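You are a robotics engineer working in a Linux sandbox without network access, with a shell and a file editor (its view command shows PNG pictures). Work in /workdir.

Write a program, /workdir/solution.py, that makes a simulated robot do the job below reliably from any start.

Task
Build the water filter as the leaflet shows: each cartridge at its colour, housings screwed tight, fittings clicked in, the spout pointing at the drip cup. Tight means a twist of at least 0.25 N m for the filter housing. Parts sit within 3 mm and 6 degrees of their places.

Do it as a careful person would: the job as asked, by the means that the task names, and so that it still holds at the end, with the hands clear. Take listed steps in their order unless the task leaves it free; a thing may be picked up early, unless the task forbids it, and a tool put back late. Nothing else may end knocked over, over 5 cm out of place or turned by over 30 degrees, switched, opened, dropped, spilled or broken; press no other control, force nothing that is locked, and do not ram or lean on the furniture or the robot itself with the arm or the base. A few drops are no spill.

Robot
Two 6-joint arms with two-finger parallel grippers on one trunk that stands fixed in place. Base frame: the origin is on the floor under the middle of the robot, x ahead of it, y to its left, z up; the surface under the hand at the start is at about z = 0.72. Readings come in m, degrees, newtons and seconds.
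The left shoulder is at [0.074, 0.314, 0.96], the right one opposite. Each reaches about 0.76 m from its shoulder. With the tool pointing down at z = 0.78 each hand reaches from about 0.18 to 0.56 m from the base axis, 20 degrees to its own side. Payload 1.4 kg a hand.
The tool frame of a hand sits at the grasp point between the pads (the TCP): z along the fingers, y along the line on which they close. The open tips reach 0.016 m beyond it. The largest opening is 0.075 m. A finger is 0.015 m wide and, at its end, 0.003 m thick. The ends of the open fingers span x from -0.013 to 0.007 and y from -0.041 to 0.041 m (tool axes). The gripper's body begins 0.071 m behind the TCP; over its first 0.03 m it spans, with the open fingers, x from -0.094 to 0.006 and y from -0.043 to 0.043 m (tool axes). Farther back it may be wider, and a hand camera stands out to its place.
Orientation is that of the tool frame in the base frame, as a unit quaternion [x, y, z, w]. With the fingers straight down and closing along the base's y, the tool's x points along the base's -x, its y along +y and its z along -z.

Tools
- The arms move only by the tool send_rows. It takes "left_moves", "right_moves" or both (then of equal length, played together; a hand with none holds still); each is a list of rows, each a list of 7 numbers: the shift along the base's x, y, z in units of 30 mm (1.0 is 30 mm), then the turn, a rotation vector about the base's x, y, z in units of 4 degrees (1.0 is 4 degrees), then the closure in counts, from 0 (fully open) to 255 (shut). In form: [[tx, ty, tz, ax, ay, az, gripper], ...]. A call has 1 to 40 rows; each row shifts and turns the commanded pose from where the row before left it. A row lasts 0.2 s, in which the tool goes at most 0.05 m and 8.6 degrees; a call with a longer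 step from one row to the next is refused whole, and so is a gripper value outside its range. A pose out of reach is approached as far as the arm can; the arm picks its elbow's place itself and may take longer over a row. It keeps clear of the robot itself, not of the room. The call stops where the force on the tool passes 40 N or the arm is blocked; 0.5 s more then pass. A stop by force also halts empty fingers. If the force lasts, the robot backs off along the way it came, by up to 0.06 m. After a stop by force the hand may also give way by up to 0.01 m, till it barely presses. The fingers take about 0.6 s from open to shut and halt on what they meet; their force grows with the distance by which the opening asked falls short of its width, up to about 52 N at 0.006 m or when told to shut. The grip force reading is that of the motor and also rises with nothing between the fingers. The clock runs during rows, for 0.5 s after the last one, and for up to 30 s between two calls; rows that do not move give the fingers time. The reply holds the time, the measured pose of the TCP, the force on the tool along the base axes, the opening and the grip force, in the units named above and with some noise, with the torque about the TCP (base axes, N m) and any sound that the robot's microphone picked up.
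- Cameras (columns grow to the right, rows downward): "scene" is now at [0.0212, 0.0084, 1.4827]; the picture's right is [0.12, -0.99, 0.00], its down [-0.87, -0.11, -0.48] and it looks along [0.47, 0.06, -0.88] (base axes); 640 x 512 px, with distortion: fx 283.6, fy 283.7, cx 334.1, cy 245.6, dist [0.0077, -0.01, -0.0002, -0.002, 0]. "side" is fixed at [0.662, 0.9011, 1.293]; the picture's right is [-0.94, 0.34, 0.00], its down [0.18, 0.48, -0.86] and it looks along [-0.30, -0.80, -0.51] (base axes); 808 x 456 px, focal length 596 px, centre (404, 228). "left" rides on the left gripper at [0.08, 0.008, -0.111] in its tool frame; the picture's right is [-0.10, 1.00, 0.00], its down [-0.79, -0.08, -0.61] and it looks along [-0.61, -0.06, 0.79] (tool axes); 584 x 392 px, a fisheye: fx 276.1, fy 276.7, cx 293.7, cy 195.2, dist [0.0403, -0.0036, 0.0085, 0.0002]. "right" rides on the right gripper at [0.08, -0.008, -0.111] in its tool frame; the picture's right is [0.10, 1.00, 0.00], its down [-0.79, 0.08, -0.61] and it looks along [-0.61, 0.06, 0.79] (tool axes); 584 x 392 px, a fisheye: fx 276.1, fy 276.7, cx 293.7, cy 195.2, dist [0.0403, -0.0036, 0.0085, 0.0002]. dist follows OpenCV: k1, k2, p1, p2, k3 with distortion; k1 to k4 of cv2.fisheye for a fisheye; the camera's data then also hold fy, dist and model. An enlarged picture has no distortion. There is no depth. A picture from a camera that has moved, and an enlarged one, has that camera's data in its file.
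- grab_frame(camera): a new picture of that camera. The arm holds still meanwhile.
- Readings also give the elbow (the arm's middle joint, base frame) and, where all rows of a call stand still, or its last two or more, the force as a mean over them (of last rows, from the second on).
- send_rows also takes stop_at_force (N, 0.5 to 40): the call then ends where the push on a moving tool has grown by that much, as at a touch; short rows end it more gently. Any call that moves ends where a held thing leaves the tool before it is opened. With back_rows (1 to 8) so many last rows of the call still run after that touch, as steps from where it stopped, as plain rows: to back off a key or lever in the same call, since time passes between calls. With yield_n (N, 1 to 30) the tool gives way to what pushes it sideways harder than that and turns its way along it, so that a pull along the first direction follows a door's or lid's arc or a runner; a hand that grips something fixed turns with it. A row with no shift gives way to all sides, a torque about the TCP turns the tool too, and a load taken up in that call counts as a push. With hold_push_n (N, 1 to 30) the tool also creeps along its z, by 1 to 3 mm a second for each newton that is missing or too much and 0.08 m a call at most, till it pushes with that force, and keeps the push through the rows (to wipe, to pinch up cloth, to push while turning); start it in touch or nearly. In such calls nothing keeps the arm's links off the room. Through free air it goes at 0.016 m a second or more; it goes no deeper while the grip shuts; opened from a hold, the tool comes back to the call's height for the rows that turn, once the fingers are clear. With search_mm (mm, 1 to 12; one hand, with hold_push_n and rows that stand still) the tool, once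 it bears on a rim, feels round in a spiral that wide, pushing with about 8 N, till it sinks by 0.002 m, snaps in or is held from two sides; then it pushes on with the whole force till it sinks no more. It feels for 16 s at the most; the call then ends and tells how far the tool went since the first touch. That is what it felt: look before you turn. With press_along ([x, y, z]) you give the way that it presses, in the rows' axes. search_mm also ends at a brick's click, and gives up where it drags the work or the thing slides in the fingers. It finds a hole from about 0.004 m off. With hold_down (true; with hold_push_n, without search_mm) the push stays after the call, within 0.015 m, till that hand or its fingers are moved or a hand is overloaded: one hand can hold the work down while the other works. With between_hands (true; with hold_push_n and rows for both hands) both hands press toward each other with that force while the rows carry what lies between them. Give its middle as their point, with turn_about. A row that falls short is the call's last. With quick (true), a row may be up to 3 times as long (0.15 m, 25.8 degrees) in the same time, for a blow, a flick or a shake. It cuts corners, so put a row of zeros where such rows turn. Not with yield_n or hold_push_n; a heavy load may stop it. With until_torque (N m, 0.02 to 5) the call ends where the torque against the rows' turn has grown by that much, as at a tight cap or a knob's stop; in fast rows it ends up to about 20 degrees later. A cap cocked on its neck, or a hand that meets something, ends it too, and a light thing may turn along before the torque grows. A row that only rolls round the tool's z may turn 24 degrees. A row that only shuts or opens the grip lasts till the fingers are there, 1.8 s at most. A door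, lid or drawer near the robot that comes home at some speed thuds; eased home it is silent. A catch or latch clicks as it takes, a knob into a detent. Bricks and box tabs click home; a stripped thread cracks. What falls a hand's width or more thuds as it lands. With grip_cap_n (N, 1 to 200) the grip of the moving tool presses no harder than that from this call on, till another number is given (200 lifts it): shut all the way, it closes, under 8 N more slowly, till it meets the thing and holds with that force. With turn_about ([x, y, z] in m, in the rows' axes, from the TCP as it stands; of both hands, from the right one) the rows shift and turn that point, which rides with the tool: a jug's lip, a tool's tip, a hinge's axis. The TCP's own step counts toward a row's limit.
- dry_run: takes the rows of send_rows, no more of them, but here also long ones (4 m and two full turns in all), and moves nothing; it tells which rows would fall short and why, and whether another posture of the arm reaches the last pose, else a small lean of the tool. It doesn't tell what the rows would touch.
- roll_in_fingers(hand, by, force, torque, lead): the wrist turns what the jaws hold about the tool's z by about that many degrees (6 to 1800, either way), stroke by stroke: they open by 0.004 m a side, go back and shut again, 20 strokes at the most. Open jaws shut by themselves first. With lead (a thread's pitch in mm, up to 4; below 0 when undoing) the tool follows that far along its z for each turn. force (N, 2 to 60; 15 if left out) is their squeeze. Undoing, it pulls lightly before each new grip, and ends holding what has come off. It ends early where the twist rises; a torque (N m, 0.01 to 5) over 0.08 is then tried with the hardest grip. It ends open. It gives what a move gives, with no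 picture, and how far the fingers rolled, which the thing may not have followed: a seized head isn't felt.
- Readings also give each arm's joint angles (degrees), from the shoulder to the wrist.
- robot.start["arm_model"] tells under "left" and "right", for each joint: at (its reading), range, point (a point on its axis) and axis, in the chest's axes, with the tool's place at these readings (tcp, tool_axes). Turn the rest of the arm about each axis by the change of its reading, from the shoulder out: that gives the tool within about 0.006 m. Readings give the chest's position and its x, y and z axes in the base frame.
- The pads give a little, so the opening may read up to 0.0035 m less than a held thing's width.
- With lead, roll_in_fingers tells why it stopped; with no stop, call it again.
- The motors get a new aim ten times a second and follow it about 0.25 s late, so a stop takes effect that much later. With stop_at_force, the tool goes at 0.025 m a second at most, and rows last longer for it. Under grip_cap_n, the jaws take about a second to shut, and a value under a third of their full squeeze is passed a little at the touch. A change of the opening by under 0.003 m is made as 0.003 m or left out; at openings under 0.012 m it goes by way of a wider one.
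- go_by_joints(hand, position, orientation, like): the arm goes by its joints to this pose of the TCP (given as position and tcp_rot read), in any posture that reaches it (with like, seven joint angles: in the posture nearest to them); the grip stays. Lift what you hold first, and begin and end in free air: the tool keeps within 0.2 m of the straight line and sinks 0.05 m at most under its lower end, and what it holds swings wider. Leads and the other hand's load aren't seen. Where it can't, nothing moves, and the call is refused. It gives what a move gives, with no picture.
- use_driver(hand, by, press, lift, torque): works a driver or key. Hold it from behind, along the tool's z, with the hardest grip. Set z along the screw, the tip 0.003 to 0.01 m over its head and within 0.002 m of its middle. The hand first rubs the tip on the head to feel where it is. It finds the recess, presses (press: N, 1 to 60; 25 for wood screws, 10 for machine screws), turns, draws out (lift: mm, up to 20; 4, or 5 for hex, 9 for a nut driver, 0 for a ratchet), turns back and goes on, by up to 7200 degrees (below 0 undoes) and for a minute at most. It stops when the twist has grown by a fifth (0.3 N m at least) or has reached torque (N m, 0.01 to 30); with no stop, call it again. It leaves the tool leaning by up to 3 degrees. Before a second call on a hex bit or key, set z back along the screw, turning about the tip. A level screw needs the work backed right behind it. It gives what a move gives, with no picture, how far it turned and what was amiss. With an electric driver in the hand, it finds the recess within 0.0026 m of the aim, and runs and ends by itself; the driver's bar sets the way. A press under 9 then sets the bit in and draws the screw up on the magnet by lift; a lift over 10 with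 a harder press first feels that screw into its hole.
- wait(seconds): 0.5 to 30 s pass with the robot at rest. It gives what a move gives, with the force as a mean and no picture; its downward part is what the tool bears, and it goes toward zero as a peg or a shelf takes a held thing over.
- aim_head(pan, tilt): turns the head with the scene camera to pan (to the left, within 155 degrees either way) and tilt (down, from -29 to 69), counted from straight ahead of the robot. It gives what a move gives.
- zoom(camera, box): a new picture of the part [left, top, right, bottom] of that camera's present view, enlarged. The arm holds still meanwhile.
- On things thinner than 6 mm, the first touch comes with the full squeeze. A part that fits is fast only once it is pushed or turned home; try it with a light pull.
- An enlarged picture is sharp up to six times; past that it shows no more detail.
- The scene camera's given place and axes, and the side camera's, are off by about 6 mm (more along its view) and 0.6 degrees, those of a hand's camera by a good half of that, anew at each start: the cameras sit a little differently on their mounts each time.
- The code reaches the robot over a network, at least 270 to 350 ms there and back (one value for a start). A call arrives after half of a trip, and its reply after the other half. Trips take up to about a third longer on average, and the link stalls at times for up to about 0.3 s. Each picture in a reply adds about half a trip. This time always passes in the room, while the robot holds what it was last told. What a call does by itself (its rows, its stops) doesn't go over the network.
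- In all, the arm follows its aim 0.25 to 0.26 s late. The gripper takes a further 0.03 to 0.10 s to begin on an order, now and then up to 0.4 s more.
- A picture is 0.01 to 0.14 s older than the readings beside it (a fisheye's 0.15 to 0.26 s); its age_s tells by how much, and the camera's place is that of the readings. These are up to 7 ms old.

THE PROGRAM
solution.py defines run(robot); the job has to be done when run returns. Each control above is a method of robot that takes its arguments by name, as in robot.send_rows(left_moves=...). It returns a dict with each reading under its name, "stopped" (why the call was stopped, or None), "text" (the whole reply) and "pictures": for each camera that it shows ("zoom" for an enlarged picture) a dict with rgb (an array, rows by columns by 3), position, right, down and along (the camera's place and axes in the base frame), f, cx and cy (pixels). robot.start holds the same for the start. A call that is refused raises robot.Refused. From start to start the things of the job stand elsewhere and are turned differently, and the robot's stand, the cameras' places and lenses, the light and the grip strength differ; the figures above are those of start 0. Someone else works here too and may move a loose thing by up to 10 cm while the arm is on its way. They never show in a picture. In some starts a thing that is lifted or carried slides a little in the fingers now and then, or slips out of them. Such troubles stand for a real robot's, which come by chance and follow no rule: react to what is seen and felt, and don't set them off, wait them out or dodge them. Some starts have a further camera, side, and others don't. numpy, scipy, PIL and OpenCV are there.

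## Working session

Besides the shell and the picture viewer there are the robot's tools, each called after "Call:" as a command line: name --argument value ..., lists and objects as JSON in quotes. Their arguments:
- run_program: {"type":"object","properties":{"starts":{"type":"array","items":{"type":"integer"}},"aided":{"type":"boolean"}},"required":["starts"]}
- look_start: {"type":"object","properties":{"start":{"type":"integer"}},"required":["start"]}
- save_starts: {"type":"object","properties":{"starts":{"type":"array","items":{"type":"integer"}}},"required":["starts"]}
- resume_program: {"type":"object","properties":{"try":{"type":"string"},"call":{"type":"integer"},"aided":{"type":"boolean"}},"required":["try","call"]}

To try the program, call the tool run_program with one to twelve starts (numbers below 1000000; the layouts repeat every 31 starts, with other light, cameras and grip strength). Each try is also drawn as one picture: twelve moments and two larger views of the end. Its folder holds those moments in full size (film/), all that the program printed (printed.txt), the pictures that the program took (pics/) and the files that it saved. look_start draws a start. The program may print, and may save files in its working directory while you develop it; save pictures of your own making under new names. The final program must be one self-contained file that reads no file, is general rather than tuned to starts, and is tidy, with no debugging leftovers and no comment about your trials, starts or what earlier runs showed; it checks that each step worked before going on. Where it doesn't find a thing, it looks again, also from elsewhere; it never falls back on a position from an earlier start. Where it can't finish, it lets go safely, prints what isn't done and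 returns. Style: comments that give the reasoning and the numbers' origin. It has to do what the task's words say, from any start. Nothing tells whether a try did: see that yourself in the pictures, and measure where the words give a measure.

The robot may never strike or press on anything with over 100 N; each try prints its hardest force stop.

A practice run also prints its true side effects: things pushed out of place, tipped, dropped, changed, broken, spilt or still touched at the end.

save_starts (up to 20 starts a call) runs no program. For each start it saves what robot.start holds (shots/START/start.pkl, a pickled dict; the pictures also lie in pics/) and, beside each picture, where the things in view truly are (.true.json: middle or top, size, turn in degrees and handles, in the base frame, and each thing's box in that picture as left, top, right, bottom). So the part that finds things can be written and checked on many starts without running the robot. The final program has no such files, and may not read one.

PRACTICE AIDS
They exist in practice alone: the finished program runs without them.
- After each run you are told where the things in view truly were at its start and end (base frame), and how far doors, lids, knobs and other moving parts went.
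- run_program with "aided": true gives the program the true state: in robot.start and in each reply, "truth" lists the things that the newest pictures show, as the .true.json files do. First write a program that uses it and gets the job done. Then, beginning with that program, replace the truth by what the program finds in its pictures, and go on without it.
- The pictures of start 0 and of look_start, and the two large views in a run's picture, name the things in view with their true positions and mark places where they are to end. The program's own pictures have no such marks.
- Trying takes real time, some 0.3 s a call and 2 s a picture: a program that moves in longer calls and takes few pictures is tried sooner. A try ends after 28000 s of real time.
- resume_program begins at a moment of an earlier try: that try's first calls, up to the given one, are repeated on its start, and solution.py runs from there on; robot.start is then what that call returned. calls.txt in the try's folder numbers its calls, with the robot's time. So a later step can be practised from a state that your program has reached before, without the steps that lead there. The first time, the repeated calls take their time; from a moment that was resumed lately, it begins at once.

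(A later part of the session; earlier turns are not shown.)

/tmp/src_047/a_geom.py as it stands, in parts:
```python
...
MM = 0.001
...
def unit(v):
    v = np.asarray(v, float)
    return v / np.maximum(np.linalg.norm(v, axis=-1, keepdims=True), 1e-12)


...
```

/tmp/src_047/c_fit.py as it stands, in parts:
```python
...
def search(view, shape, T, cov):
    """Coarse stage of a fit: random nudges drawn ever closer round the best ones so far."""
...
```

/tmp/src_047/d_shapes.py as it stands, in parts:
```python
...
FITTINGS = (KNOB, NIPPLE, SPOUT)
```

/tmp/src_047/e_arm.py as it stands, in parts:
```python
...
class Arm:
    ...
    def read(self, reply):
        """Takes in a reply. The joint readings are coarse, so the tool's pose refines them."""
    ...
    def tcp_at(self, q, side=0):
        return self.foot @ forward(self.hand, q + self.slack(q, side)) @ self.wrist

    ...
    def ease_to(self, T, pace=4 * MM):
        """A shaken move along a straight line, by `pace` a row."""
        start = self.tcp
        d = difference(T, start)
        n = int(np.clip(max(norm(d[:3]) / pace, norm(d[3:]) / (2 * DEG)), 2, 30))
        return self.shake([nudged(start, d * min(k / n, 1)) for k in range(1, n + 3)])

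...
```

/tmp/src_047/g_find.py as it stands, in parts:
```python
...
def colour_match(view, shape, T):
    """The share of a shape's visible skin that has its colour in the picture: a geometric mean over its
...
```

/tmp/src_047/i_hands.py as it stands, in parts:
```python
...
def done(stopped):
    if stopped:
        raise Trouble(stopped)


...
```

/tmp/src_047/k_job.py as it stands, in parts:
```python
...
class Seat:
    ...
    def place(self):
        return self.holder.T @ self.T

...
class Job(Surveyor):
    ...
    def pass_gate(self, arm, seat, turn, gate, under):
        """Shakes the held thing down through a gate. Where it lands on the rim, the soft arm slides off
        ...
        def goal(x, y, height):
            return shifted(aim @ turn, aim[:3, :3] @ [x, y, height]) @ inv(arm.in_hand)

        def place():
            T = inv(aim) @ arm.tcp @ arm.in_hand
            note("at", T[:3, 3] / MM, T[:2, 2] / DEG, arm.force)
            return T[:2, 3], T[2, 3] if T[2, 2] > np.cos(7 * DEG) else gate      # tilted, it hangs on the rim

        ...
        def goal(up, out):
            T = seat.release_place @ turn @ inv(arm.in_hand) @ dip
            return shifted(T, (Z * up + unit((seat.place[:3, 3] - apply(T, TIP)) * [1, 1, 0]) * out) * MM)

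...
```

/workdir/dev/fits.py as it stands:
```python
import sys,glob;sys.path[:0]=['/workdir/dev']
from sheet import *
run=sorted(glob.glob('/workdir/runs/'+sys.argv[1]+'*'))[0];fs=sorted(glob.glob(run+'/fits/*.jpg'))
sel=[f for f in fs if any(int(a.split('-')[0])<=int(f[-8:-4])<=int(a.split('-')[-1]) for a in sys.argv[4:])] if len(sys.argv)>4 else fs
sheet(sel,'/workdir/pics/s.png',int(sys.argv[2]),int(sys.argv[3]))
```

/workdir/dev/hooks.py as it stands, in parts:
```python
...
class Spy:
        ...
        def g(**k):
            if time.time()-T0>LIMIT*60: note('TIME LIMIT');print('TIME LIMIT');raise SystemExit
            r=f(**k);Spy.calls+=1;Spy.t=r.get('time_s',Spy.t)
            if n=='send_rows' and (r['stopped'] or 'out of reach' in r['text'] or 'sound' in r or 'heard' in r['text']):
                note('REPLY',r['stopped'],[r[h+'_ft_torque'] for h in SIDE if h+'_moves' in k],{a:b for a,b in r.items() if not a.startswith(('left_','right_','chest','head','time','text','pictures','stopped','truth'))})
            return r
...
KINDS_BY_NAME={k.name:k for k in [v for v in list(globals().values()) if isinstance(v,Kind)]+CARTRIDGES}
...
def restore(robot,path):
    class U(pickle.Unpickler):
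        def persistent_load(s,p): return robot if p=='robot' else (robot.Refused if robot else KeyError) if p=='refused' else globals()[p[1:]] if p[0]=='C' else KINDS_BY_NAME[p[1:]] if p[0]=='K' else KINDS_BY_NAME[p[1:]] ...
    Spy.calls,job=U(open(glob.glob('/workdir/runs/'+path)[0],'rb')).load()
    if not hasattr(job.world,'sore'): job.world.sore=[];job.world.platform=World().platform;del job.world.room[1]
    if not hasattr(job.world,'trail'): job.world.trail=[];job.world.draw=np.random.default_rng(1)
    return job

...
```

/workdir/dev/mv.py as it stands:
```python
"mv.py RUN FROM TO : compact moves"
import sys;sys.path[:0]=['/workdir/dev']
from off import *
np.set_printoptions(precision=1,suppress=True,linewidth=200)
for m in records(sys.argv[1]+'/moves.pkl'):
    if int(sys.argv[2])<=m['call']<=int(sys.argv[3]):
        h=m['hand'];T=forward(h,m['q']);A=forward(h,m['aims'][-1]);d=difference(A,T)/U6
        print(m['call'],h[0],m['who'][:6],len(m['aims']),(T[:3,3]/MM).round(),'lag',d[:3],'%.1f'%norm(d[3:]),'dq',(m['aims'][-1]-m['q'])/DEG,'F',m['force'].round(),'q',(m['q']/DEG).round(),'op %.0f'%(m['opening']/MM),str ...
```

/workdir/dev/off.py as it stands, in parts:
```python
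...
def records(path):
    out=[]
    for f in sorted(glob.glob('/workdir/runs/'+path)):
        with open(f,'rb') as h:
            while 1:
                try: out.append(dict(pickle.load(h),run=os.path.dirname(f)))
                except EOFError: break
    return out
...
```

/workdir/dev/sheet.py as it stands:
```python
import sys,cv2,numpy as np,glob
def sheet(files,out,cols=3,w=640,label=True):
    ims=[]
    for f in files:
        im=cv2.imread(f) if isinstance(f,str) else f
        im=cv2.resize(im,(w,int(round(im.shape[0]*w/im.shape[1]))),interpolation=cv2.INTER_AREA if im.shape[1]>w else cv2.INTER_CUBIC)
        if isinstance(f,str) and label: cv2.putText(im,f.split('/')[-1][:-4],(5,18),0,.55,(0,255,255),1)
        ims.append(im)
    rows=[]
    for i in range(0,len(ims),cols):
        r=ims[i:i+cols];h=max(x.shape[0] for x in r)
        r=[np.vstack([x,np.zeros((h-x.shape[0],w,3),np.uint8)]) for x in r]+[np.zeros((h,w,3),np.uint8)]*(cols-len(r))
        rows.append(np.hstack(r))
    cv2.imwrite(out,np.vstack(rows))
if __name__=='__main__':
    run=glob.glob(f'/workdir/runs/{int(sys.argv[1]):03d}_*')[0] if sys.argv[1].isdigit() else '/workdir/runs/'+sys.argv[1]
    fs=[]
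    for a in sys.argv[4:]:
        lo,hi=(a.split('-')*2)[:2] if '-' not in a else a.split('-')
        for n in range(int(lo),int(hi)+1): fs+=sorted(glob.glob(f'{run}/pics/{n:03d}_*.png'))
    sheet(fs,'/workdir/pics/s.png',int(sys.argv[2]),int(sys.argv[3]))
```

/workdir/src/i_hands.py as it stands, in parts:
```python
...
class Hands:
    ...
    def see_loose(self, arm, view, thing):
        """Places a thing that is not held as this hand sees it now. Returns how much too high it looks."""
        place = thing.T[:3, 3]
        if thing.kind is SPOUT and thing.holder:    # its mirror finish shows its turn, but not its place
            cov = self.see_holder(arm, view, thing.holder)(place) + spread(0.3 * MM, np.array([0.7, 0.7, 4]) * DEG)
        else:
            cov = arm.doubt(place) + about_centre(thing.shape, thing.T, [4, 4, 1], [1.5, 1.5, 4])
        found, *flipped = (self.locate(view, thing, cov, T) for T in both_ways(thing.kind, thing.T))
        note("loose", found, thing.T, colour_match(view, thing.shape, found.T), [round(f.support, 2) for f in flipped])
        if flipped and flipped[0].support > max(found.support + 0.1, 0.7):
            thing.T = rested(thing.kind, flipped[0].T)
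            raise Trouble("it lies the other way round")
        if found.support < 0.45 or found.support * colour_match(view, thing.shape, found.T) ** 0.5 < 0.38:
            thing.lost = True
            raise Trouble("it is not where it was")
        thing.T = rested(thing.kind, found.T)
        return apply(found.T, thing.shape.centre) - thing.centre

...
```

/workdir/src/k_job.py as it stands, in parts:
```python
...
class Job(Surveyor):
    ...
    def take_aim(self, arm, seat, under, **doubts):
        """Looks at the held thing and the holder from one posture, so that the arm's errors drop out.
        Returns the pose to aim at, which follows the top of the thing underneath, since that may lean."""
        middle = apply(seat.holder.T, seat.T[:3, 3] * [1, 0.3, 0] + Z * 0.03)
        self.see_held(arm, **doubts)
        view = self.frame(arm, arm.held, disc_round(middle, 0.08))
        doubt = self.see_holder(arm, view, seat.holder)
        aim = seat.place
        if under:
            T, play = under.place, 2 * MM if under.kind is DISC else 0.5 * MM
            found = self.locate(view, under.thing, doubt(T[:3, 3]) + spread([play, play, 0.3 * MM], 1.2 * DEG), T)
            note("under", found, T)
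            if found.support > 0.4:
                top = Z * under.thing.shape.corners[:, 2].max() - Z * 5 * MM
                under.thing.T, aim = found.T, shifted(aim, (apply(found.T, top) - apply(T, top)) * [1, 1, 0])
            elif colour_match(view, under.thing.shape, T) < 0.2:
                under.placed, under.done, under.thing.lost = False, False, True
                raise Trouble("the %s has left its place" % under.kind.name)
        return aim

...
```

```bash
cd /workdir && python3 dev/fits.py 047_start41 4 330 682-715; python3 dev/mv.py 047_start41 686 711 | cut -c1-220; for r in 047_start60 047_start109; do awk '/CHECKPOINT install inlet/{p=1} /CHECKPOINT install (knob|spout)/{p=0} p' runs/$r/notes.txt | grep "PLAN\|push\|TROUBLE\| at " | cut -c1-130; done
```

```text
688 r shake 10 [407. 125. 808.] lag [ 0.4 -0.8 -5.1] 0.4 dq [-0.   0.4  0.6 -1.  -0.3 -0.4] F [-2. -6.  2.] q [ 64.  68. -41.  54. -60.  80.] op 19 
689 r shake 10 [407. 122. 797.] lag [0.6 1.4 3.3] 0.5 dq [ 0.1 -0.4  0.1 -0.4 -0.2 -0.3] F [ 2.  8. -2.] q [ 64.  69. -40.  53. -60.  80.] op 19 
690 r shake 10 [406. 122. 798.] lag [0.8 1.2 3.6] 0.5 dq [ 0.  -0.5  0.3 -0.5 -0.2 -0.3] F [ 4. 13. -2.] q [ 64.  69. -41.  53. -60.  80.] op 19 
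692 r shake 10 [406. 122. 794.] lag [1.  2.1 8.4] 0.9 dq [ 0.  -1.   0.2 -0.1 -0.2 -0.1] F [ 3. 11. -1.] q [ 64.  69. -40.  52. -60.  80.] op 19 
695 r shake 22 [411. 124. 790.] lag [-1.8  0.8 -1.7] 0.9 dq [ 0.1  0.5 -1.1  1.   0.7 -0.1] F [ 4. 14. -1.] q [ 63.  71. -42.  52. -61.  80.] op 19 
697 r shake 30 [406. 122. 788.] lag [1.1 1.6 0.1] 0.3 dq [-0.1  0.8 -1.7  1.1  0.2  0.3] F [ -4. -13.   2.] q [ 64.  70. -40.  52. -61.  80.] op 19 
699 r shake 10 [411. 126. 789.] lag [-1.  -1.4 -5.9] 1.0 dq [-0.1  0.5  0.  -0.1  0.7 -0.4] F [-1.  2.  0.] q [ 64.  72. -43.  52. -63.  81.] op 19 
700 r exert 9 [408. 127. 787.] lag [-16.   -9.3 -40.1] 6.8 dq [-0.1  2.3  1.8  0.1  5.4  0. ] F [1. 3. 7.] q [ 64.  72. -43.  52. -62.  80.] op 19 
701 r exert 9 [408. 126. 785.] lag [-34.1 -17.9 -72.7] 13.0 dq [ 0.   4.8  2.3  1.1 10.3  0.2] F [-1.  2. 13.] q [ 64.  72. -42.  52. -62.  80.] op 19 
702 r exert 9 [406. 126. 784.] lag [ -51.2  -29.4 -102.8] 18.7 dq [-0.   7.   3.4  1.2 14.7  0.1] F [ -2. -10.  19.] q [ 64.  72. -42.  51. -62.  80.] op 19 
703 r exert 9 [405. 126. 782.] lag [ -67.7  -40.5 -126. ] 23.9 dq [-0.1  9.2  3.7  2.3 18.6  0.1] F [-2. -6. 25.] q [ 64.  71. -41.  50. -62.  79.] op 19 
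705 r exert 9 [409. 122. 789.] lag [ -89.5  -48.7 -155.1] 31.0 dq [-0.1 11.5  3.9  3.2 25.3  0.7] F [-0. -2.  1.] q [ 64.  70. -39.  49. -65.  79.] op 19  the arm was blocked
706 r relax 2 [410. 122. 789.] lag [0.  0.6 3.7] 0.2 dq [ 0.1 -0.4  0.1  0.1 -0.2 -0.1] F [ 2.  7. -1.] q [ 64.  70. -39.  48. -65.  78.] op 19 
707 r grip 1 [410. 122. 789.] lag [0.3 0.6 3.9] 0.3 dq [ 0.  -0.4  0.   0.1 -0.2 -0.1] F [0. 0. 0.] q [ 64.  70. -39.  48. -65.  78.] op 34 
708 r shake 15 [410. 121. 833.] lag [1.6 0.7 2.9] 0.5 dq [-0.1 -0.6  0.5 -0.9  0.1 -0.6] F [-0.  2. -1.] q [ 64.  66. -41.  55. -65.  79.] op 34 
709 r follow 5 [417. 106. 813.] lag [ 0.8 -4.1 -5.6] 0.9 dq [-0.2  0.9 -0.1  0.6 -0.5  1.2] F [ 1.  9. -0.] q [ 63.  67. -37.  55. -67.  95.] op 34 
710 r follow 14 [ 325. -211.  829.] lag [ 0.7 -0.8  1.5] 1.1 dq [-0.5 -1.1  0.7 -0.9  0.7 -0.6] F [ 2.  4. -2.] q [ 39.  18.  38.  29. -37.   7.] op 34 
711 r follow 9 [ 250. -301. 1028.] lag [-2.3  0.6  4.9] 0.6 dq [-0.2 -0.4 -0.9  1.1  0.6 -0.4] F [ 1.  2. -5.] q [  0. -29.  26.  69.  -1.   1.] op 34 
#694 1569s PLAN inlet nipple 1.72 right 54 0
#713 1615s PLAN inlet nipple 1.6 right 12 3
#732 1663s at [-0.35  0.01 11.89] [-0.27  0.07] [-3.8 -1.6  2.3]
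#733 1670s at [-0.5   0.6   2.16] [ 0.32 -0.21] [ 2.4  2.2 -1.6]
#734 1670s at [0.21 0.47 2.26] [-0.02 -0.37] [ 2.4  2.2 -1.6]
#736 1676s push 8 [ 0.2 -0.5  7.1] False None
#737 1679s REPLY stopped in row 9 (right hand): the arm was blocked; the commanded pose is now the measured one [[0.08, -0.05, 0.0
#738 1680s push 14 [ 0.  -0.3  0.1] False stopped in row 9 (right hand): the arm was blocked; the commanded pose is now the measur
#741 1686s TROUBLE advance it does not click in
#741 1686s PLAN inlet nipple 0.7 left 44 32
#753 1712s push 8 [-1.5 -0.5  5.4] False None
#754 1715s push 14 [-2.8  0.4 12.5] False None
#755 1717s REPLY None [[0.08, -0.21, 0.1]] {"left joints allow a turn about the tool's z of": [130.0, -110.0], 'heard': 'snap', 's
#755 1717s push 20 [-6.1  0.3 20.5] True None
#664 1534s PLAN inlet nipple 1.04 right 51 35
#683 1580s PLAN inlet nipple 2.39 right 12 35
#702 1621s at [ 0.51 -0.52  4.42] [-0.2   0.03] [ 0.9  0.6 -0.7]
#703 1621s at [ 0.76 -0.65  4.42] [-0.34  0.19] [ 0.9  0.6 -0.7]
#705 1627s push 8 [0.1 0.5 4.3] False None
#706 1630s push 14 [-0.9  0.4  9.4] False None
#708 1634s push 20 [-0.4 -1.1 -2. ] False stopped in row 9 (right hand): the arm was blocked; the commanded pose is now the measur
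#711 1640s TROUBLE advance it does not click in
#711 1640s PLAN inlet nipple 0.53 right 42 32
#715 1646s TROUBLE advance seen from close by, that grip has no room
#715 1646s PLAN inlet nipple 0.72 right 42 23
#723 1664s push 8 [1.1 0.5 7.9] False None
#724 1666s push 14 [ 1.3  0.1 13.8] False None
#725 1669s push 20 [-3.4 -1.8 19.7] False None
#726 1672s push 25 [ 1.5  0.8 23.8] True None
```

View /workdir/pics/s.png

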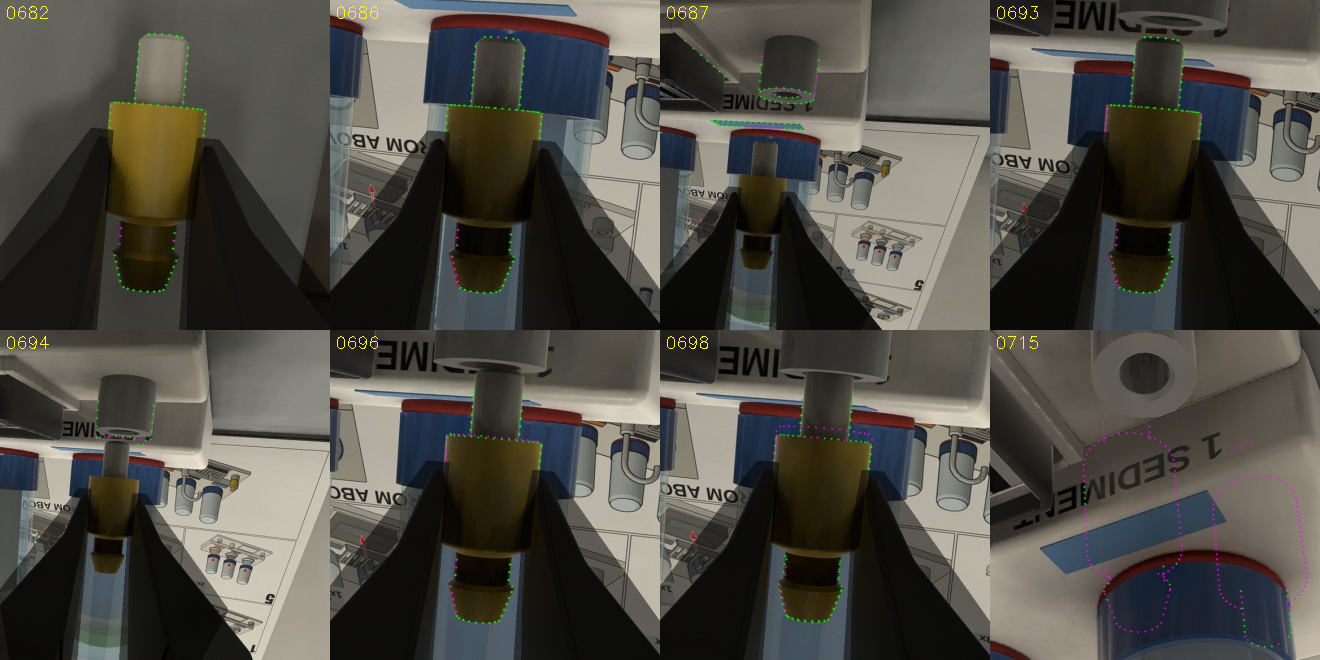

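```bash
cd /workdir && grep -n "^class Grip" -A42 src/d_shapes.py | grep -v '^\d*-$'; cat > dev/x46.py <<'E'
import sys,re;sys.path[:0]=['/workdir/dev']
from off import *
for run in sorted(glob.glob('/workdir/runs/04[67]_start*')):
    L=open(run+'/notes.txt').read().split('\n');cur=None
    for l in L:
        m=re.search(r'PLAN (inlet nipple|knob) (\S+) (\w+) (\d+) (\d+)',l)
        if m: k=KINDS_BY_NAME[m[1]];g=k.grips[int(m[4])];cur=dict(k=m[1][:5],c=m[2],h=m[3][0],g=int(m[4]),ang=np.degrees(np.arccos(-g.T[2,2])),cam=np.degrees(np.arcsin(unit(g.T[:3,:3]@[.08,0,-.111])[2])),n=[],at=[],p=[])
        elif cur:
            m=re.search(r'base sup (\S+) n (\d+)',l)
            if m and not cur['p']: cur['n'].append(int(m[2]))
            m=re.search(r' at \[\s*(\S+)\s+(\S+)\s+([-\d.]+)',l)
            if m: cur['at'].append(round(float(m[3])))
            m=re.search(r'push (\d+) \[.*\] (True|False) (\w+)',l)
            if m:
                cur['p'].append(m[1])
                if m[2]=='True' or m[3]!='None': print(run[-7:],cur['k'],cur['c'],cur['h'],cur['g'],'ang %.0f cam %.0f'%(cur['ang'],cur['cam']),cur['n'],cur['at'],m[1],'click' if m[2]=='True' else 'BLOCKED');cur=None
E
python3 dev/x46.py
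```

```text
224:class Grip:
225-    """cost: how ill it suits the final placing; infinite if it only serves to move the thing about."""
226-
227-    def __init__(self, point, width, lean, bearing=0, anchor=TIP, cost=0.0, roll=0):
228-        R = attitude(bearing * DEG, lean * DEG, roll * DEG)
229-        self.T = pose(R, np.multiply(point, MM) - R @ anchor)
230-        self.width, self.cost = width * MM, cost
231-
232-
233-def low_grips(x, y, z, width, cost=0.0, most=60, bearing=0):
234-    """Grips at any useful lean whose fingertips reach down to height z. Over a lean of `most` they
235-    suit the final placing less and less."""
236-    return [Grip((x, y, z + 5 * np.cos(lean * DEG) + 6 * abs(np.sin(lean * DEG))), width, lean, bearing,
237-                 cost=cost + (max(lean - most, 0) / 8) ** 2) for lean in range(-20, 61, 10)]
238-
239-
240-def side_grips(heights, width, anchor, least=np.inf):
241-    """Grips across a round thing that stands or lies. Under a lean of `least` the camera would not
242-    see past the thing to where it is to go. Leans near 55 suit both a lying and a standing thing."""
243-    return [Grip((0, 0, z), width, lean, anchor=anchor,
244-                 cost=max(0, (least + 20 - lean) / 30) if least <= lean <= 90 else np.inf)
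245-            for z in heights for lean in (-130, -110, -90, -70, -50, -20, 0, 20, 30, 40, 50, 55, 60, 70, 80, 90, 110, 130)]
246-
247-
248-def end_grips(low, high):
249-    """Grips on the two ends of a short thing, for when its sides are barred."""
250-    return [Grip((0, 0, (low + high) / 2), high - low, 90, cost=np.inf, roll=roll) for roll in (90, -90)]
251-
252-
253-def standing(height=0.0):
254-    return pose(None, Z * height * MM)
255-
256-
257-def lying(radius):
258-    return pose(spin(1, np.pi / 2), Z * radius * MM)
259-
260-
261-def both_ways(kind, T):
262-    """A pose, and for a fitting whose barrel looks the same end for end, that pose as well."""
263-    return [T] + [T @ pose(spin(1, np.pi), Z * 22.2 * MM)] * (kind in (KNOB, NIPPLE))
264-
265-
266-class Kind:
tart105 knob 1.52 l 12 ang 60 cam -6 [111, 70] [13, 7, 7] 14 click
tart105 inlet 1.78 r 12 ang 60 cam -6 [103, 71] [5, 5] 25 click
start27 inlet 1.54 r 12 ang 60 cam -6 [81, 61] [2, 2] 20 click
start27 knob 1.82 r 12 ang 60 cam -6 [96, 53] [12, 6, 7] 20 click
start28 inlet 2.01 r 12 ang 60 cam -6 [83, 81] [14, 10, 10] 20 click
start28 knob 1.44 r 11 ang 55 cam -1 [146, 115] [14, 9, 9] 20 click
start29 inlet 1.78 r 12 ang 60 cam -6 [86, 43] [14, 10, 10] 20 BLOCKED
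start29 inlet 0.68 l 42 ang 0 cam 54 [] [] 25 click
start30 inlet 2.6 r 12 ang 60 cam -6 [81, 67] [6, 6] 20 BLOCKED
start30 inlet 0.59 l 45 ang 40 cam 14 [] [] 20 click
start30 knob 1.4 r 12 ang 60 cam -6 [111, 52] [14, 8, 8] 20 click
start51 inlet 1.35 l 12 ang 60 cam -6 [150, 97] [14, 13, 8, 8] 25 click
start51 knob 2.31 r 11 ang 55 cam -1 [106, 95] [6, 6] 20 click
start56 inlet 3.05 r 12 ang 60 cam -6 [82, 80] [13, 2, 2] 20 click
start56 knob 1.62 r 12 ang 60 cam -6 [109, 57] [7, 7] 20 click
start57 inlet 4.39 r 12 ang 60 cam -6 [86, 78] [7, 7] 20 click
start57 knob 1.87 r 11 ang 55 cam -1 [207, 152] [4, 4] 20 click
start71 knob 1.6 l 12 ang 60 cam -6 [136, 79] [2, 2] 14 click
start71 inlet 4.53 r 11 ang 55 cam -1 [128, 94] [4, 4] 25 click
start78 inlet 2.25 r 12 ang 60 cam -6 [137, 102] [14, 11, 11, 8, 7] 20 click
start78 knob 4.08 l 12 ang 60 cam -6 [130, 74] [6, 6] 20 click
start79 inlet 1.99 r 12 ang 60 cam -6 [89, 72] [14, 12, 4, 4] 20 BLOCKED
start79 inlet 0.56 l 44 ang 30 cam 24 [] [] 20 click
start79 knob 1.53 r 12 ang 60 cam -6 [97, 68] [3, 3] 20 click
tart102 knob 1.34 l 12 ang 60 cam -6 [148, 55] [12, 9, 9] 20 click
tart102 inlet 4.25 r 11 ang 55 cam -1 [124, 109] [5, 5] 25 click
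tart109 knob 1.82 l 12 ang 60 cam -6 [123, 63] [14, 8, 8] 14 click
tart109 inlet 2.39 r 12 ang 60 cam -6 [151, 92] [4, 4] 20 BLOCKED
tart109 inlet 0.72 r 42 ang 0 cam 54 [] [] 25 click
tart116 inlet 1.29 l 12 ang 60 cam -6 [135, 88] [13, 9, 9] 20 click
tart116 knob 1.62 r 12 ang 60 cam -6 [161, 75] [5, 5] 20 click
tart136 knob 1.51 l 12 ang 60 cam -6 [140, 65] [6, 6] 14 click
tart136 inlet 1.84 r 12 ang 60 cam -6 [98, 79] [13, 7, 7] 20 click
start31 inlet 2.74 r 12 ang 60 cam -6 [82, 68] [7, 7] 20 click
start31 knob 1.77 r 12 ang 60 cam -6 [97, 52] [14, 7, 7] 8 click
start33 inlet 1.94 r 12 ang 60 cam -6 [82, 48] [13, 12, 6, 6] 25 click
start33 knob 2.75 r 12 ang 60 cam -6 [172, 72] [7, 7] 20 click
start35 inlet 1.76 l 12 ang 60 cam -6 [160, 105] [13, 13, 8, 8] 25 click
start35 knob 1.8 r 12 ang 60 cam -6 [157, 75] [5, 5] 20 click
start37 inlet 2.62 r 12 ang 60 cam -6 [78, 66] [13, 13, 10, 11, 5, 5] 20 click
start37 knob 2.17 r 12 ang 60 cam -6 [153, 67] [13, 13, 12, 6, 6] 8 click
start38 inlet 1.52 r 12 ang 60 cam -6 [85, 68] [14, 10, 10] 20 click
start38 knob 1.45 r 11 ang 55 cam -1 [81, 76] [14, 9, 9] 20 click
start41 inlet 2.13 r 12 ang 60 cam -6 [84, 29] [11, 11, 9, 9] 30 BLOCKED
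start44 inlet 1.33 l 12 ang 60 cam -6 [92, 55] [13, 13, 13, 7, 7] 25 click
start44 knob 1.68 r 12 ang 60 cam -6 [164, 72] [14, 14, 10, 11, 9, 9] 20 click
start60 inlet 1.6 r 12 ang 60 cam -6 [84, 80] [12, 2, 2] 14 BLOCKED
start60 inlet 0.7 l 44 ang 30 cam 24 [] [] 20 click
start60 knob 1.24 r 12 ang 60 cam -6 [183, 79] [13, 8, 8] 20 clickgrep: warning: stray \ before d
```

```bash
cd /workdir && grep -n "pickle.dump(dict(call=Spy.calls" dev/hooks.py | cut -c200-500; cat > dev/x47.py <<'E'
import sys,re;sys.path[:0]=['/workdir/dev']
from off import *
for run in sorted(glob.glob('/workdir/runs/04[67]_start*')):
    L=open(run+'/notes.txt').read().split('\n');M=records(os.path.basename(run)+'/moves.pkl');bycall={m['call']:m for m in M};cur=None
    job=restore(None,os.path.basename(run)+'/ck/'+sorted(os.listdir(run+'/ck'))[-1])
    def z(m): return job.arms[m['hand']].tcp_at(m['q'])[2,3]/MM
    def near(c): return bycall[max(k for k in bycall if k<=c)]
    for l in L:
        m=re.search(r'PLAN (inlet nipple|knob|spout) (\S+) (\w+) (\d+) (\d+)',l)
        if m: cur=dict(k=m[1][:5],at=None,p=[])
        elif cur:
            c=int(l.split()[0][1:]) if l.startswith('#') else 0
            m=re.search(r' at \[\s*(\S+)\s+(\S+)\s+([-\d.]+)',l)
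            if m: cur['at']=(float(m[3]),z(near(c)))
            m=re.search(r'push (\d+) \[.*\] (True|False) (\w+)',l)
            if m and cur['at']:
                off=cur['at'][0]-cur['at'][1]
                if not cur['p']: cur['pre']=z(near(c-1))+off
                cur['p'].append(z(near(c))+off)
                if m[2]=='True' or m[3]!='None': print(run[-5:],cur['k'],'at %.0f eased %.0f'%(cur['at'][0],cur['pre']),'push',np.round(cur['p']).astype(int),'relaxed %.1f'%(z(near(c+1))+off),'' if m[2]=='True' else 'BLOCKED');cur=None
E
python3 dev/x47.py
```

```text
self.opening,squeeze=self.squeeze,held=self.held and self.held.kind.name,who=sys._getframe(1).f_code.co_name,stop=r),open('moves.pkl','ab'));return r
rt105 knob at 7 eased 1 push [-2 -4] relaxed -0.6 
rt105 inlet at 5 eased 1 push [-1 -2 -4 -6] relaxed -0.3 
rt105 spout at 8 eased 1 push [-2 -5] relaxed -0.6 
art27 inlet at 2 eased 1 push [-1 -4 -1] relaxed -0.9 
art27 knob at 7 eased 1 push [ 0 -2 -6] relaxed -0.2 
art27 spout at 9 eased 2 push [ 1 -2] relaxed 0.9 
art28 inlet at 10 eased 2 push [-1 -4 -8] relaxed -0.1 
art28 knob at 9 eased 2 push [ 0 -2 -6] relaxed -0.2 
art28 spout at 5 eased 4 push [2 0] relaxed 2.8 
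art29 inlet at 10 eased 2 push [ 0 -3  2] relaxed 1.5 BLOCKED
art30 inlet at 6 eased 2 push [-1 -4  0] relaxed 1.0 BLOCKED
art30 knob at 8 eased 1 push [ 0 -1 -1] relaxed -0.8 
art30 spout at 8 eased 3 push [1 0] relaxed 1.3 
art51 inlet at 8 eased 1 push [ 0 -2 -3 -5] relaxed -0.4 
art51 knob at 6 eased 2 push [ 0 -2 -5] relaxed -0.8 
art51 spout at 6 eased 5 push [4 2] relaxed 3.7 
art56 inlet at 2 eased 2 push [-1 -3 -7] relaxed -0.4 
art56 knob at 7 eased 2 push [ 0 -2 -6] relaxed -0.1 
art56 spout at 7 eased 4 push [2 0] relaxed 2.3 
art57 inlet at 7 eased 1 push [-2 -5 -2] relaxed -1.8 
art57 knob at 4 eased 1 push [-1 -3 -7] relaxed -1.2 
art57 spout at 9 eased 2 push [ 0 -3] relaxed 0.4 
art71 knob at 2 eased 1 push [-3 -7] relaxed -1.2 
art71 inlet at 4 eased 1 push [-1 -3 -5 -8] relaxed 0.3 
art78 inlet at 7 eased 2 push [-1 -4  0] relaxed -0.1 
art78 knob at 6 eased 1 push [-2 -4 -6] relaxed -0.9 
art78 spout at 10 eased 5 push [-2 -5 -8] relaxed -2.1 
art79 inlet at 4 eased 2 push [-1 -3  2] relaxed 2.2 BLOCKED
art79 knob at 3 eased 2 push [ 0 -2  0] relaxed -0.1 
art79 spout at 6 eased 4 push [3 1] relaxed 2.7 
rt102 knob at 9 eased 1 push [-3 -5 -8] relaxed -1.3 
rt102 inlet at 5 eased 1 push [-1 -3 -5 -7] relaxed 0.0 
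rt102 spout at 7 eased 1 push [-2 -5] relaxed -0.6 
rt109 knob at 8 eased 2 push [-1 -4] relaxed 0.9 
rt109 inlet at 4 eased 1 push [-2 -5  1] relaxed 1.2 BLOCKED
rt109 spout at 6 eased 3 push [-3 -5 -7] relaxed -1.8 
rt116 inlet at 9 eased 1 push [-1 -2 -5] relaxed -0.7 
rt116 knob at 5 eased 1 push [ 0 -2 -5] relaxed -0.4 
rt116 spout at 9 eased 2 push [ 0 -2] relaxed -0.0 
rt136 knob at 6 eased 1 push [-1 -4] relaxed -0.2 
rt136 inlet at 7 eased 1 push [-1 -2 -5] relaxed -0.2 
rt136 spout at 11 eased 3 push [-3 -5] relaxed -1.8 
art31 inlet at 7 eased 1 push [-1 -5 -1] relaxed -1.1 
art31 knob at 7 eased -0 push [-2] relaxed -0.3 
art31 spout at 9 eased 1 push [ 0 -3] relaxed -0.3 
art33 inlet at 6 eased 1 push [-1 -3 -5 -8] relaxed -1.5 
art33 knob at 7 eased 1 push [ 0 -1  0] relaxed -0.0 
art33 spout at 7 eased 5 push [4 2] relaxed 3.3 
art35 inlet at 8 eased 1 push [-1 -2 -3 -5] relaxed -0.6 
art35 knob at 5 eased 2 push [ 0 -2 -5] relaxed -0.3 
art35 spout at 8 eased 4 push [3 2] relaxed 3.3 
art37 inlet at 5 eased 1 push [-2 -5  0] relaxed -0.4 
art37 knob at 6 eased 0 push [-1] relaxed 0.3 
art37 spout at 10 eased 1 push [-3 -6] relaxed -3.0 
art38 inlet at 10 eased 2 push [-1 -3  0] relaxed 0.3 
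art38 knob at 9 eased 2 push [ 0 -1 -4] relaxed 0.2 
art38 spout at 11 eased 1 push [ 0 -2 -4] relaxed -0.7 
art41 inlet at 9 eased 10 push [ 8  6  4  3 10] relaxed 10.2 BLOCKED
art44 inlet at 7 eased 1 push [-1 -2 -4 -6] relaxed -0.7 
art44 knob at 9 eased 2 push [ 1  0 -4] relaxed 0.1 
art44 spout at 8 eased 4 push [3 1] relaxed 2.3 
art60 inlet at 2 eased 2 push [-1  1] relaxed 1.3 BLOCKED
art60 knob at 8 eased 1 push [ 0 -2 -6] relaxed -0.6 
art60 spout at 9 eased 4 push [3 0] relaxed 2.5 
```

```bash
cd /workdir && ./e <<'E'
sub('k','''    def pass_gate(self, arm, seat, turn, gate, under):
        """Shakes the held thing down through a gate. Where it lands on the rim, the soft arm slides off
        sideways by some millimetres; then the aim is moved back by as much, and circles."""''','''    def pass_gate(self, arm, seat, turn, gate, under, end):
        """Shakes the held thing down through a gate, and on to the height `end`. Where it lands on the
        rim, the soft arm slides off sideways by some millimetres; then the aim is moved back by as much,
        and circles."""''')
sub('k','''                    return lambda height: goal(0, 0, height), bool(radius)
''','''                    if radius or end < gate - 9 * MM:
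                        done(arm.ease_to(goal(0, 0, end)))
                        miss, height = place()
                    if seat.kind not in FITTINGS or height < gate / 2:      # a rim may be seen too high
                        return
                    break
''')
sub('k','''            goal, skewed = self.pass_gate(arm, seat, turn, gate * MM, under)
            lower = (seat.gates[k + 1][0] + 17) * MM if k + 1 < len(seat.gates) else seat.release
            if skewed or lower < gate * MM - 9 * MM:
                done(arm.ease_to(goal(lower)))
''','''            end = (seat.gates[k + 1][0] + 17) * MM if k + 1 < len(seat.gates) else seat.release
            self.pass_gate(arm, seat, turn, gate * MM, under, end)
''')
E
./n 047_start44 232 315 'find |among' | cut -c1-150; echo; ./n 047_start33 280 300 'find |among' | cut -c1-170
```

```text
#232 held 0.90 n 72 [0 0 0 -0.1 0.1 0]
#233 base 0.90 n 180 [-0.2 -0.4 0.7 -0.1 0.1 0.1]
#233 under 0.90 n 144 [0.3 0.3 -0.2 0.1 0 0]
#234 land [-0.6 0 -0.3]
#235 held 0.90 n 71 [0 0 0 0 0.1 0]
#236 base 0.95 n 179 [-0.2 0.4 0.2 0.1 0.1 0.1]
#236 under 0.93 n 124 [0.5 0.2 -0.1 0.1 0 0]
#237 at [0.1 -0.4 0.3] [-0.1 0.2] [2.5 3.6 0.3]
#238 held 0.98 n 63 [-0.1 0 0.1 0 0.1 0]
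#238 at [0.1 -0.5 0.4] [-0.1 0.3] [2.5 3.6 0.3]
#242 base 0.92 n 131 [0.1 0.1 -0.5 0 0 0.1]
#242 seated spacer disc 1.0 78 [-0.8 1.5 -0.5] [-0.2 0.2] 0.0
#242 CHECKPOINT install spacer disc 0 cpu 107
#242 target True [0.4 0 0.9] 8 17
#242 PLAN spacer disc 0.65 right 5 26
#245 loose 1.00 n 93 [-0.9 0.7 0.7 -0.1 0.2 0] 1.0 []
#246 land [-2.3 1.2 -1.1]
#247 land [-0.8 0.4 0.7]
#248 down [0.1 0.3 0.5]
#249 grip 44.7 16.4 [1 0 1.5 0.1 -0.1 0]
#251 held 0.89 n 75 [1 -0.6 0.1 0.2 -0.1 0]
#254 held 0.88 n 74 [0 0 -0.1 -0.1 0.2 0]
#255 base 0.96 n 263 [0.2 -0.2 0.8 -0.1 0 -0.1]
#255 under 0.85 n 150 [0.4 0.1 -0.1 0.2 -0.1 0]
#256 land [1.3 1.1 1.2]
#257 land [0.2 0.6 -0.2]
#258 held 0.88 n 74 [0 0.1 0 0.1 -0.1 0]
#259 base 0.96 n 257 [-0.2 0 -0.2 0 0 0]
#259 under 0.94 n 126 [0.6 0.2 -0.2 0.2 -0.1 0]
#260 at [-0.7 -0.2 0.7] [0.1 0] [0.2 0.1 0.2]
#261 held 0.97 n 61 [-0.2 -0.2 0.2 -0.4 0.2 0]
#261 at [-0.5 -0.5 1] [-0.2 0.3] [0.2 0.1 0.2]
#265 base 0.99 n 170 [0.2 -0.1 -0.1 0 -0.1 0.1]
#265 seated spacer disc 0.99 79 [-0.5 1.4 -0.5] [-0.3 0.6] 0.0
#265 CHECKPOINT install spacer disc 88 cpu 108
#265 target True [0.5 -0.1 0.9] 2 13
#265 PLAN spacer disc 2.15 right 0 34
#270 loose 0.86 n 85 [1.4 -0.7 1.9 0.8 -0.9 0.1] 0.82 []
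#271 land [-0.9 1.4 0.5]
#272 down [-0.4 1.1 -0.1]
#273 grip 44.5 17.2 [-0.3 1 0 0.3 -0.1 0.2]
#275 held 0.85 n 67 [1.3 0.6 -0.5 -0.6 -0.7 0]
#278 held 0.84 n 67 [0 0 0.1 0 0 0]
#279 base 0.95 n 170 [-0.4 -0.1 0.5 0 0 0]
#279 under 0.00 n 0 [0 0 0 0 0 0]
#279 TROUBLE advance the ceramic cartridge has left its place
#280 held 0.84 n 69 [0 0 -0.1 0 -0.1 0]
#282 held 0.87 n 67 [0 0 0.1 -0.2 0.1 0]
#283 land [-1.2 -0.5 -1]
#287 loose 0.89 n 85 [-0.6 0.2 1.4 -1.2 0.5 -0.1] 1.0 []
#292 target True [0.5 -0.1 0.8] 19 14
#292 PLAN ceramic cartridge 0.97 right 31 8
#295 loose 0.93 n 112 [-1.7 1.6 0.1 0.3 0.8 0] 0.12 []
#295 TROUBLE advance it is not where it was
#299 target True [0.5 -0.1 0.8] 19 14
#299 PLAN ceramic cartridge 1.07 right 31 13
#302 loose 0.96 n 111 [-0.7 0.5 -0.1 -0.2 0.6 0] 0.12 []
#302 TROUBLE advance it is not where it was
#306 target True [0.5 -0.1 0.8] 19 14
#306 PLAN ceramic cartridge 1.21 left 31 8
#311 loose 0.94 n 110 [0.5 -0.3 -0.5 0.1 0.3 0] 0.13 []
#311 TROUBLE advance it is not where it was
#315 target True [0.5 -0.1 0.8] 19 14
#315 PLAN ceramic cartridge 1.36 right 30 17

#280 base 0.97 n 273 [-0.1 0.2 0.1 0.1 0 0]
#280 under 0.93 n 122 [0.8 -0.4 0.1 -0.1 0.2 0]
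#281 at [0.8 -0.1 1.3] [0.2 0] [-2.4 -2.2 -0.6]
#282 held 0.95 n 63 [0 -0.1 0 -0.1 0.2 0]
#282 at [0.9 -0.1 1.3] [0 0.1] [-2.4 -2.2 -0.6]
#286 base 0.95 n 174 [0.2 0.1 0.1 0 0 0]
#286 seated spacer disc 0.99 78 [0.1 1.3 -0.2] [-0.2 0.5] 0.0
#286 CHECKPOINT install spacer disc 88 cpu 108
#286 target True [0.5 -0.1 0.9] 7 13
#286 PLAN spacer disc 2.25 left 6 30
#292 loose 0.80 n 88 [-1.2 -0.2 -0.5 0.2 0.2 0] 0.96 []
#293 land [-1.1 0 -1.8]
#294 REPLY stopped in row 9 (left hand): the force on the tool passed its limit at 40 N 
#295 TROUBLE advance stopped in row 9 (left hand): the force on the tool passed its limit at 40 N 
#296 target True [0.5 -0.1 0.9] 7 13
#296 PLAN spacer disc 2.35 right 3 12
```

```bash
cd /workdir && python3 dev/fits.py 047_start44 4 330 278-279 295-295 311-311 318-322; cp pics/s.png pics/s1.png; ./n 047_start44 315 350 'find |among|land|held|base' | cut -c1-150; python3 dev/mv.py 047_start33 287 297 | cut -c1-200; python3 dev/fits.py 047_start33 4 330 292-300; python3 -c "
import cv2,numpy as np
a,b=cv2.imread('pics/s1.png'),cv2.imread('pics/s.png');w=max(a.shape[1],b.shape[1]);p=lambda x:np.pad(x,((0,0),(0,w-x.shape[1]),(0,0)));cv2.imwrite('pics/s.png',np.vstack([p(a),p(b)]))"
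```

```text
#315 target True [0.5 -0.1 0.8] 19 14
#315 PLAN ceramic cartridge 1.36 right 30 17
#320 loose 0.95 n 133 [-4 4.8 1 1.3 1 0] 0.66 []
#322 down [0.9 -0.6 -1.2]
#323 down [0.7 -0.5 -1.1]
#324 grip 36.6 22.0 [0.7 -0.6 -0.9 0.1 0 0]
#334 at [-0.4 0.5 15.1] [0.2 0.1] [0.3 0.9 -1.1]
#335 at [-0.3 0.6 15.1] [0.1 0.1] [0.3 0.9 -1.1]
#339 seated ceramic cartridge 0.93 132 [-0.9 0.8 0.6] [0.3 0] -0.0
#339 CHECKPOINT install spacer disc 88 cpu 115
#339 target True [0.5 -0.1 0.9] 8 13
#339 PLAN spacer disc 0.64 right 5 13
#342 loose 1.00 n 95 [0 0.3 0.1 -0.1 0.1 0] 0.96 []
#344 down [0.9 -0.8 0]
#345 grip 44.2 16.2 [1 -0.8 0.1 -0.1 -0.1 0]
287 r follow 13 [ 246. -303. 1027.] lag [-3.1  0.6 -1.9] 0.6 dq [ 0.1 -0.2  0.4  0.4  0.1 -0.1] F [3. 2. 2.] q [ -0. -29.  25.  71.  -1.   2.] op 60 
289 l follow 17 [ 429. -154.  867.] lag [ 2.7 -4.9 -1.4] 1.2 dq [ 0.1  1.  -1.2 -0.3 -1.   0.7] F [-6.  7.  1.] q [-51.  45. -12.  13.  -6.  19.] op 50 
290 l follow 5 [ 427. -180.  782.] lag [-2.4 -2.1 -7.3] 0.9 dq [-0.1  1.2 -0.7 -0.  -0.7 -0.5] F [-10.  12.   2.] q [-51.  59. -20.   9.  -7.   7.] op 50 
291 l grip 1 [ 427. -180.  783.] lag [-2.1 -1.8 -7.6] 0.9 dq [-0.1  1.2 -0.7 -0.  -0.6 -0.3] F [-4.  4.  2.] q [-51.  59. -20.   9.  -8.   7.] op 59 
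293 l shake 11 [ 425. -178.  768.] lag [ 1.3 -1.3  3.5] 0.4 dq [ 0.  -0.2 -0.2 -0.  -0.1  0.1] F [-1.  1. -0.] q [-51.  60. -20.   8.  -7.   7.] op 59 
295 l shake 13 [ 426. -177.  745.] lag [ 0.1 -2.2  2.6] 0.6 dq [-0.2 -0.2  0.1 -0.5  0.1  0. ] F [0. 1. 0.] q [-51.  64. -20.   5.  -8.   7.] op 59 the force on the too
296 l shake 14 [ 427. -176.  783.] lag [ 0.2 -1.8  2. ] 0.3 dq [-0.1 -0.  -0.2 -0.  -0.  -0.1] F [-3.  3. -0.] q [-51.  59. -20.  10.  -8.   7.] op 59 
297 l follow 5 [ 430. -154.  867.] lag [3.7 5.7 7.1] 0.8 dq [ 0.5 -1.   0.1  0.9  0.4  0.7] F [ 6. -7. -2.] q [-50.  45. -12.  13.  -6.  19.] op 59 
```

View /workdir/pics/s.png

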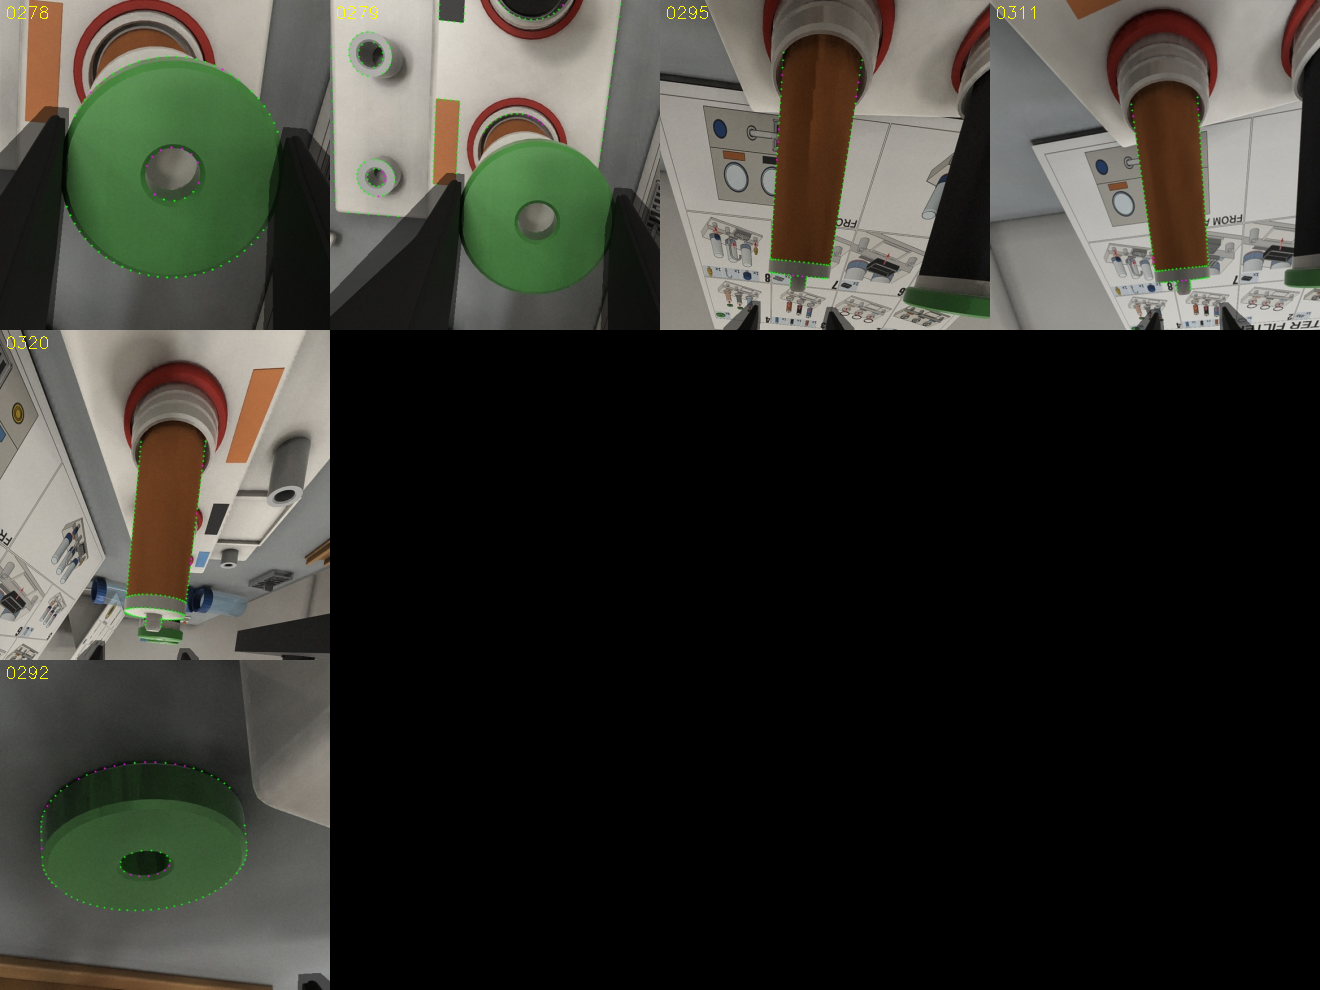

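```bash
cd /workdir && ./e <<'E'
sub('k','''            elif colour_match(view, under.thing.shape, T) < 0.2:''','''            elif found.count > 25 and colour_match(view, under.thing.shape, T) < 0.2:''')
sub('i','''        if found.support < 0.45 or found.support * colour_match(view, thing.shape, found.T) ** 0.5 < 0.38:
''','''        plain = found.support > 0.85 and found.count > 60       # then a colour lost in the shade doesn't count
        if found.support < 0.45 or not plain and found.support * colour_match(view, thing.shape, found.T) ** 0.5 < 0.38:
''')
E
./n 047_start44 452 500 'find |among|land|base' | cut -c1-150; echo; ./n 047_start116 468 495 'find |among|land|base' | cut -c1-150;  python3 dev/fits.py 047_start44 4 330 462-483; cp pics/s.png pics/s1.png;python3 dev/fits.py 047_start116 4 330 476-483; python3 -c "
import cv2,numpy as np
a,b=cv2.imread('pics/s1.png'),cv2.imread('pics/s.png');w=max(a.shape[1],b.shape[1]);p=lambda x:np.pad(x,((0,0),(0,w-x.shape[1]),(0,0)));cv2.imwrite('pics/s.png',np.vstack([p(a),p(b)]))"
```

```text
#454 seated housing 0.94 151 [0.8 0.1 1.1] [0.5 0.4] -0.0
#454 CHECKPOINT install housing 0 cpu 122
#454 stops housing 60 4.69 12 61
#454 target False [0.4 0.2 0.8] 11 19
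#454 PLAN housing 0.61 left 56 18
#459 loose 0.75 n 156 [-3.2 -0.6 0.8 0.1 0.1 0.6] 0.85 []
#461 down [-0.2 0.5 -1.3]
#462 grip 53.9 23.3 [-0.6 0.3 -0.8 -0.1 0.1 0]
#464 held 0.53 n 144 [3.5 -3.2 -6.2 -0.3 -0.6 0.4]
#466 held 0.38 n 145 [-0.4 -0.2 0.4 -0.5 0 -0.2]
#466 TROUBLE advance it is not seen in the fingers
#467 held 0.38 n 143 [-1.5 0 -4.2 2.8 0.1 -1.2]
#469 held 0.43 n 133 [-0.7 3.1 -4.3 0 3.6 0.3]
#474 loose 0.70 n 158 [-4.5 -1.2 1.3 0 0 -0.5] 0.73 []
#474 target True [0.4 0.1 0.8] 31 19
#474 PLAN housing 2.56 right 30 35
#481 loose 0.90 n 141 [0.1 0.7 -1 0 0.3 0.6] 0.93 []
#483 down [4.9 8.9 15.3]
#483 TROUBLE advance something is in the way
#492 stops housing 59 5.04 21 60
#492 target False [0.4 0.1 0.8] 29 19
#492 PLAN housing 0.85 left 56 17
#495 loose 0.65 n 159 [1.1 0.6 -0.3 0 -0.2 0.2] 0.73 []
#497 down [0.2 0 -0.4]
#498 grip 53.2 22.4 [0.2 0.1 -0.2 0.1 -0.1 -0.1]
#500 held 0.52 n 136 [2.2 1.9 -4.3 0.1 -1.3 -0.3]

#472 seated housing 1.04 148 [0.3 -0.4 1.3] [0.3 -0.5] 0.0
#472 CHECKPOINT install housing -88 cpu 122
#472 stops housing 95 4.7 57 96
#472 target False [0.3 0.2 0.8] 25 19
#472 PLAN housing 0.61 left 56 17
#476 loose 0.65 n 131 [-24.5 18.2 3 -1.3 0.1 8] 0.51 []
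#478 down [-0.1 0.1 -0.1]
#479 grip 53.7 23.6 [0.8 0.2 0.1 0.1 -0.2 0]
#481 held 0.76 n 102 [-6.3 24.8 0.2 -1.4 -0.5 0]
#481 TROUBLE advance it is not seen in the fingers
#482 held 0.77 n 102 [-6.3 24.7 0 -1.3 -0.5 0]
#484 held 0.51 n 124 [-10.3 10.3 -13.8 3.2 5.7 1.2]
#489 loose 1.00 n 157 [-5.9 9.4 0.7 0.2 0.1 -0.9] 0.8 []
#489 stops housing 92 4.93 48 93
#489 target False [0.3 0.2 0.8] 12 19
#489 PLAN housing 0.69 left 38 17
#492 loose 1.12 n 140 [-0.7 0.4 0.8 0.2 0.2 0] 0.88 []
#494 down [0.9 0.1 0.7]
#495 grip 53.1 24.7 [0.9 0.1 0.9 0.1 -0.3 0.1]
```

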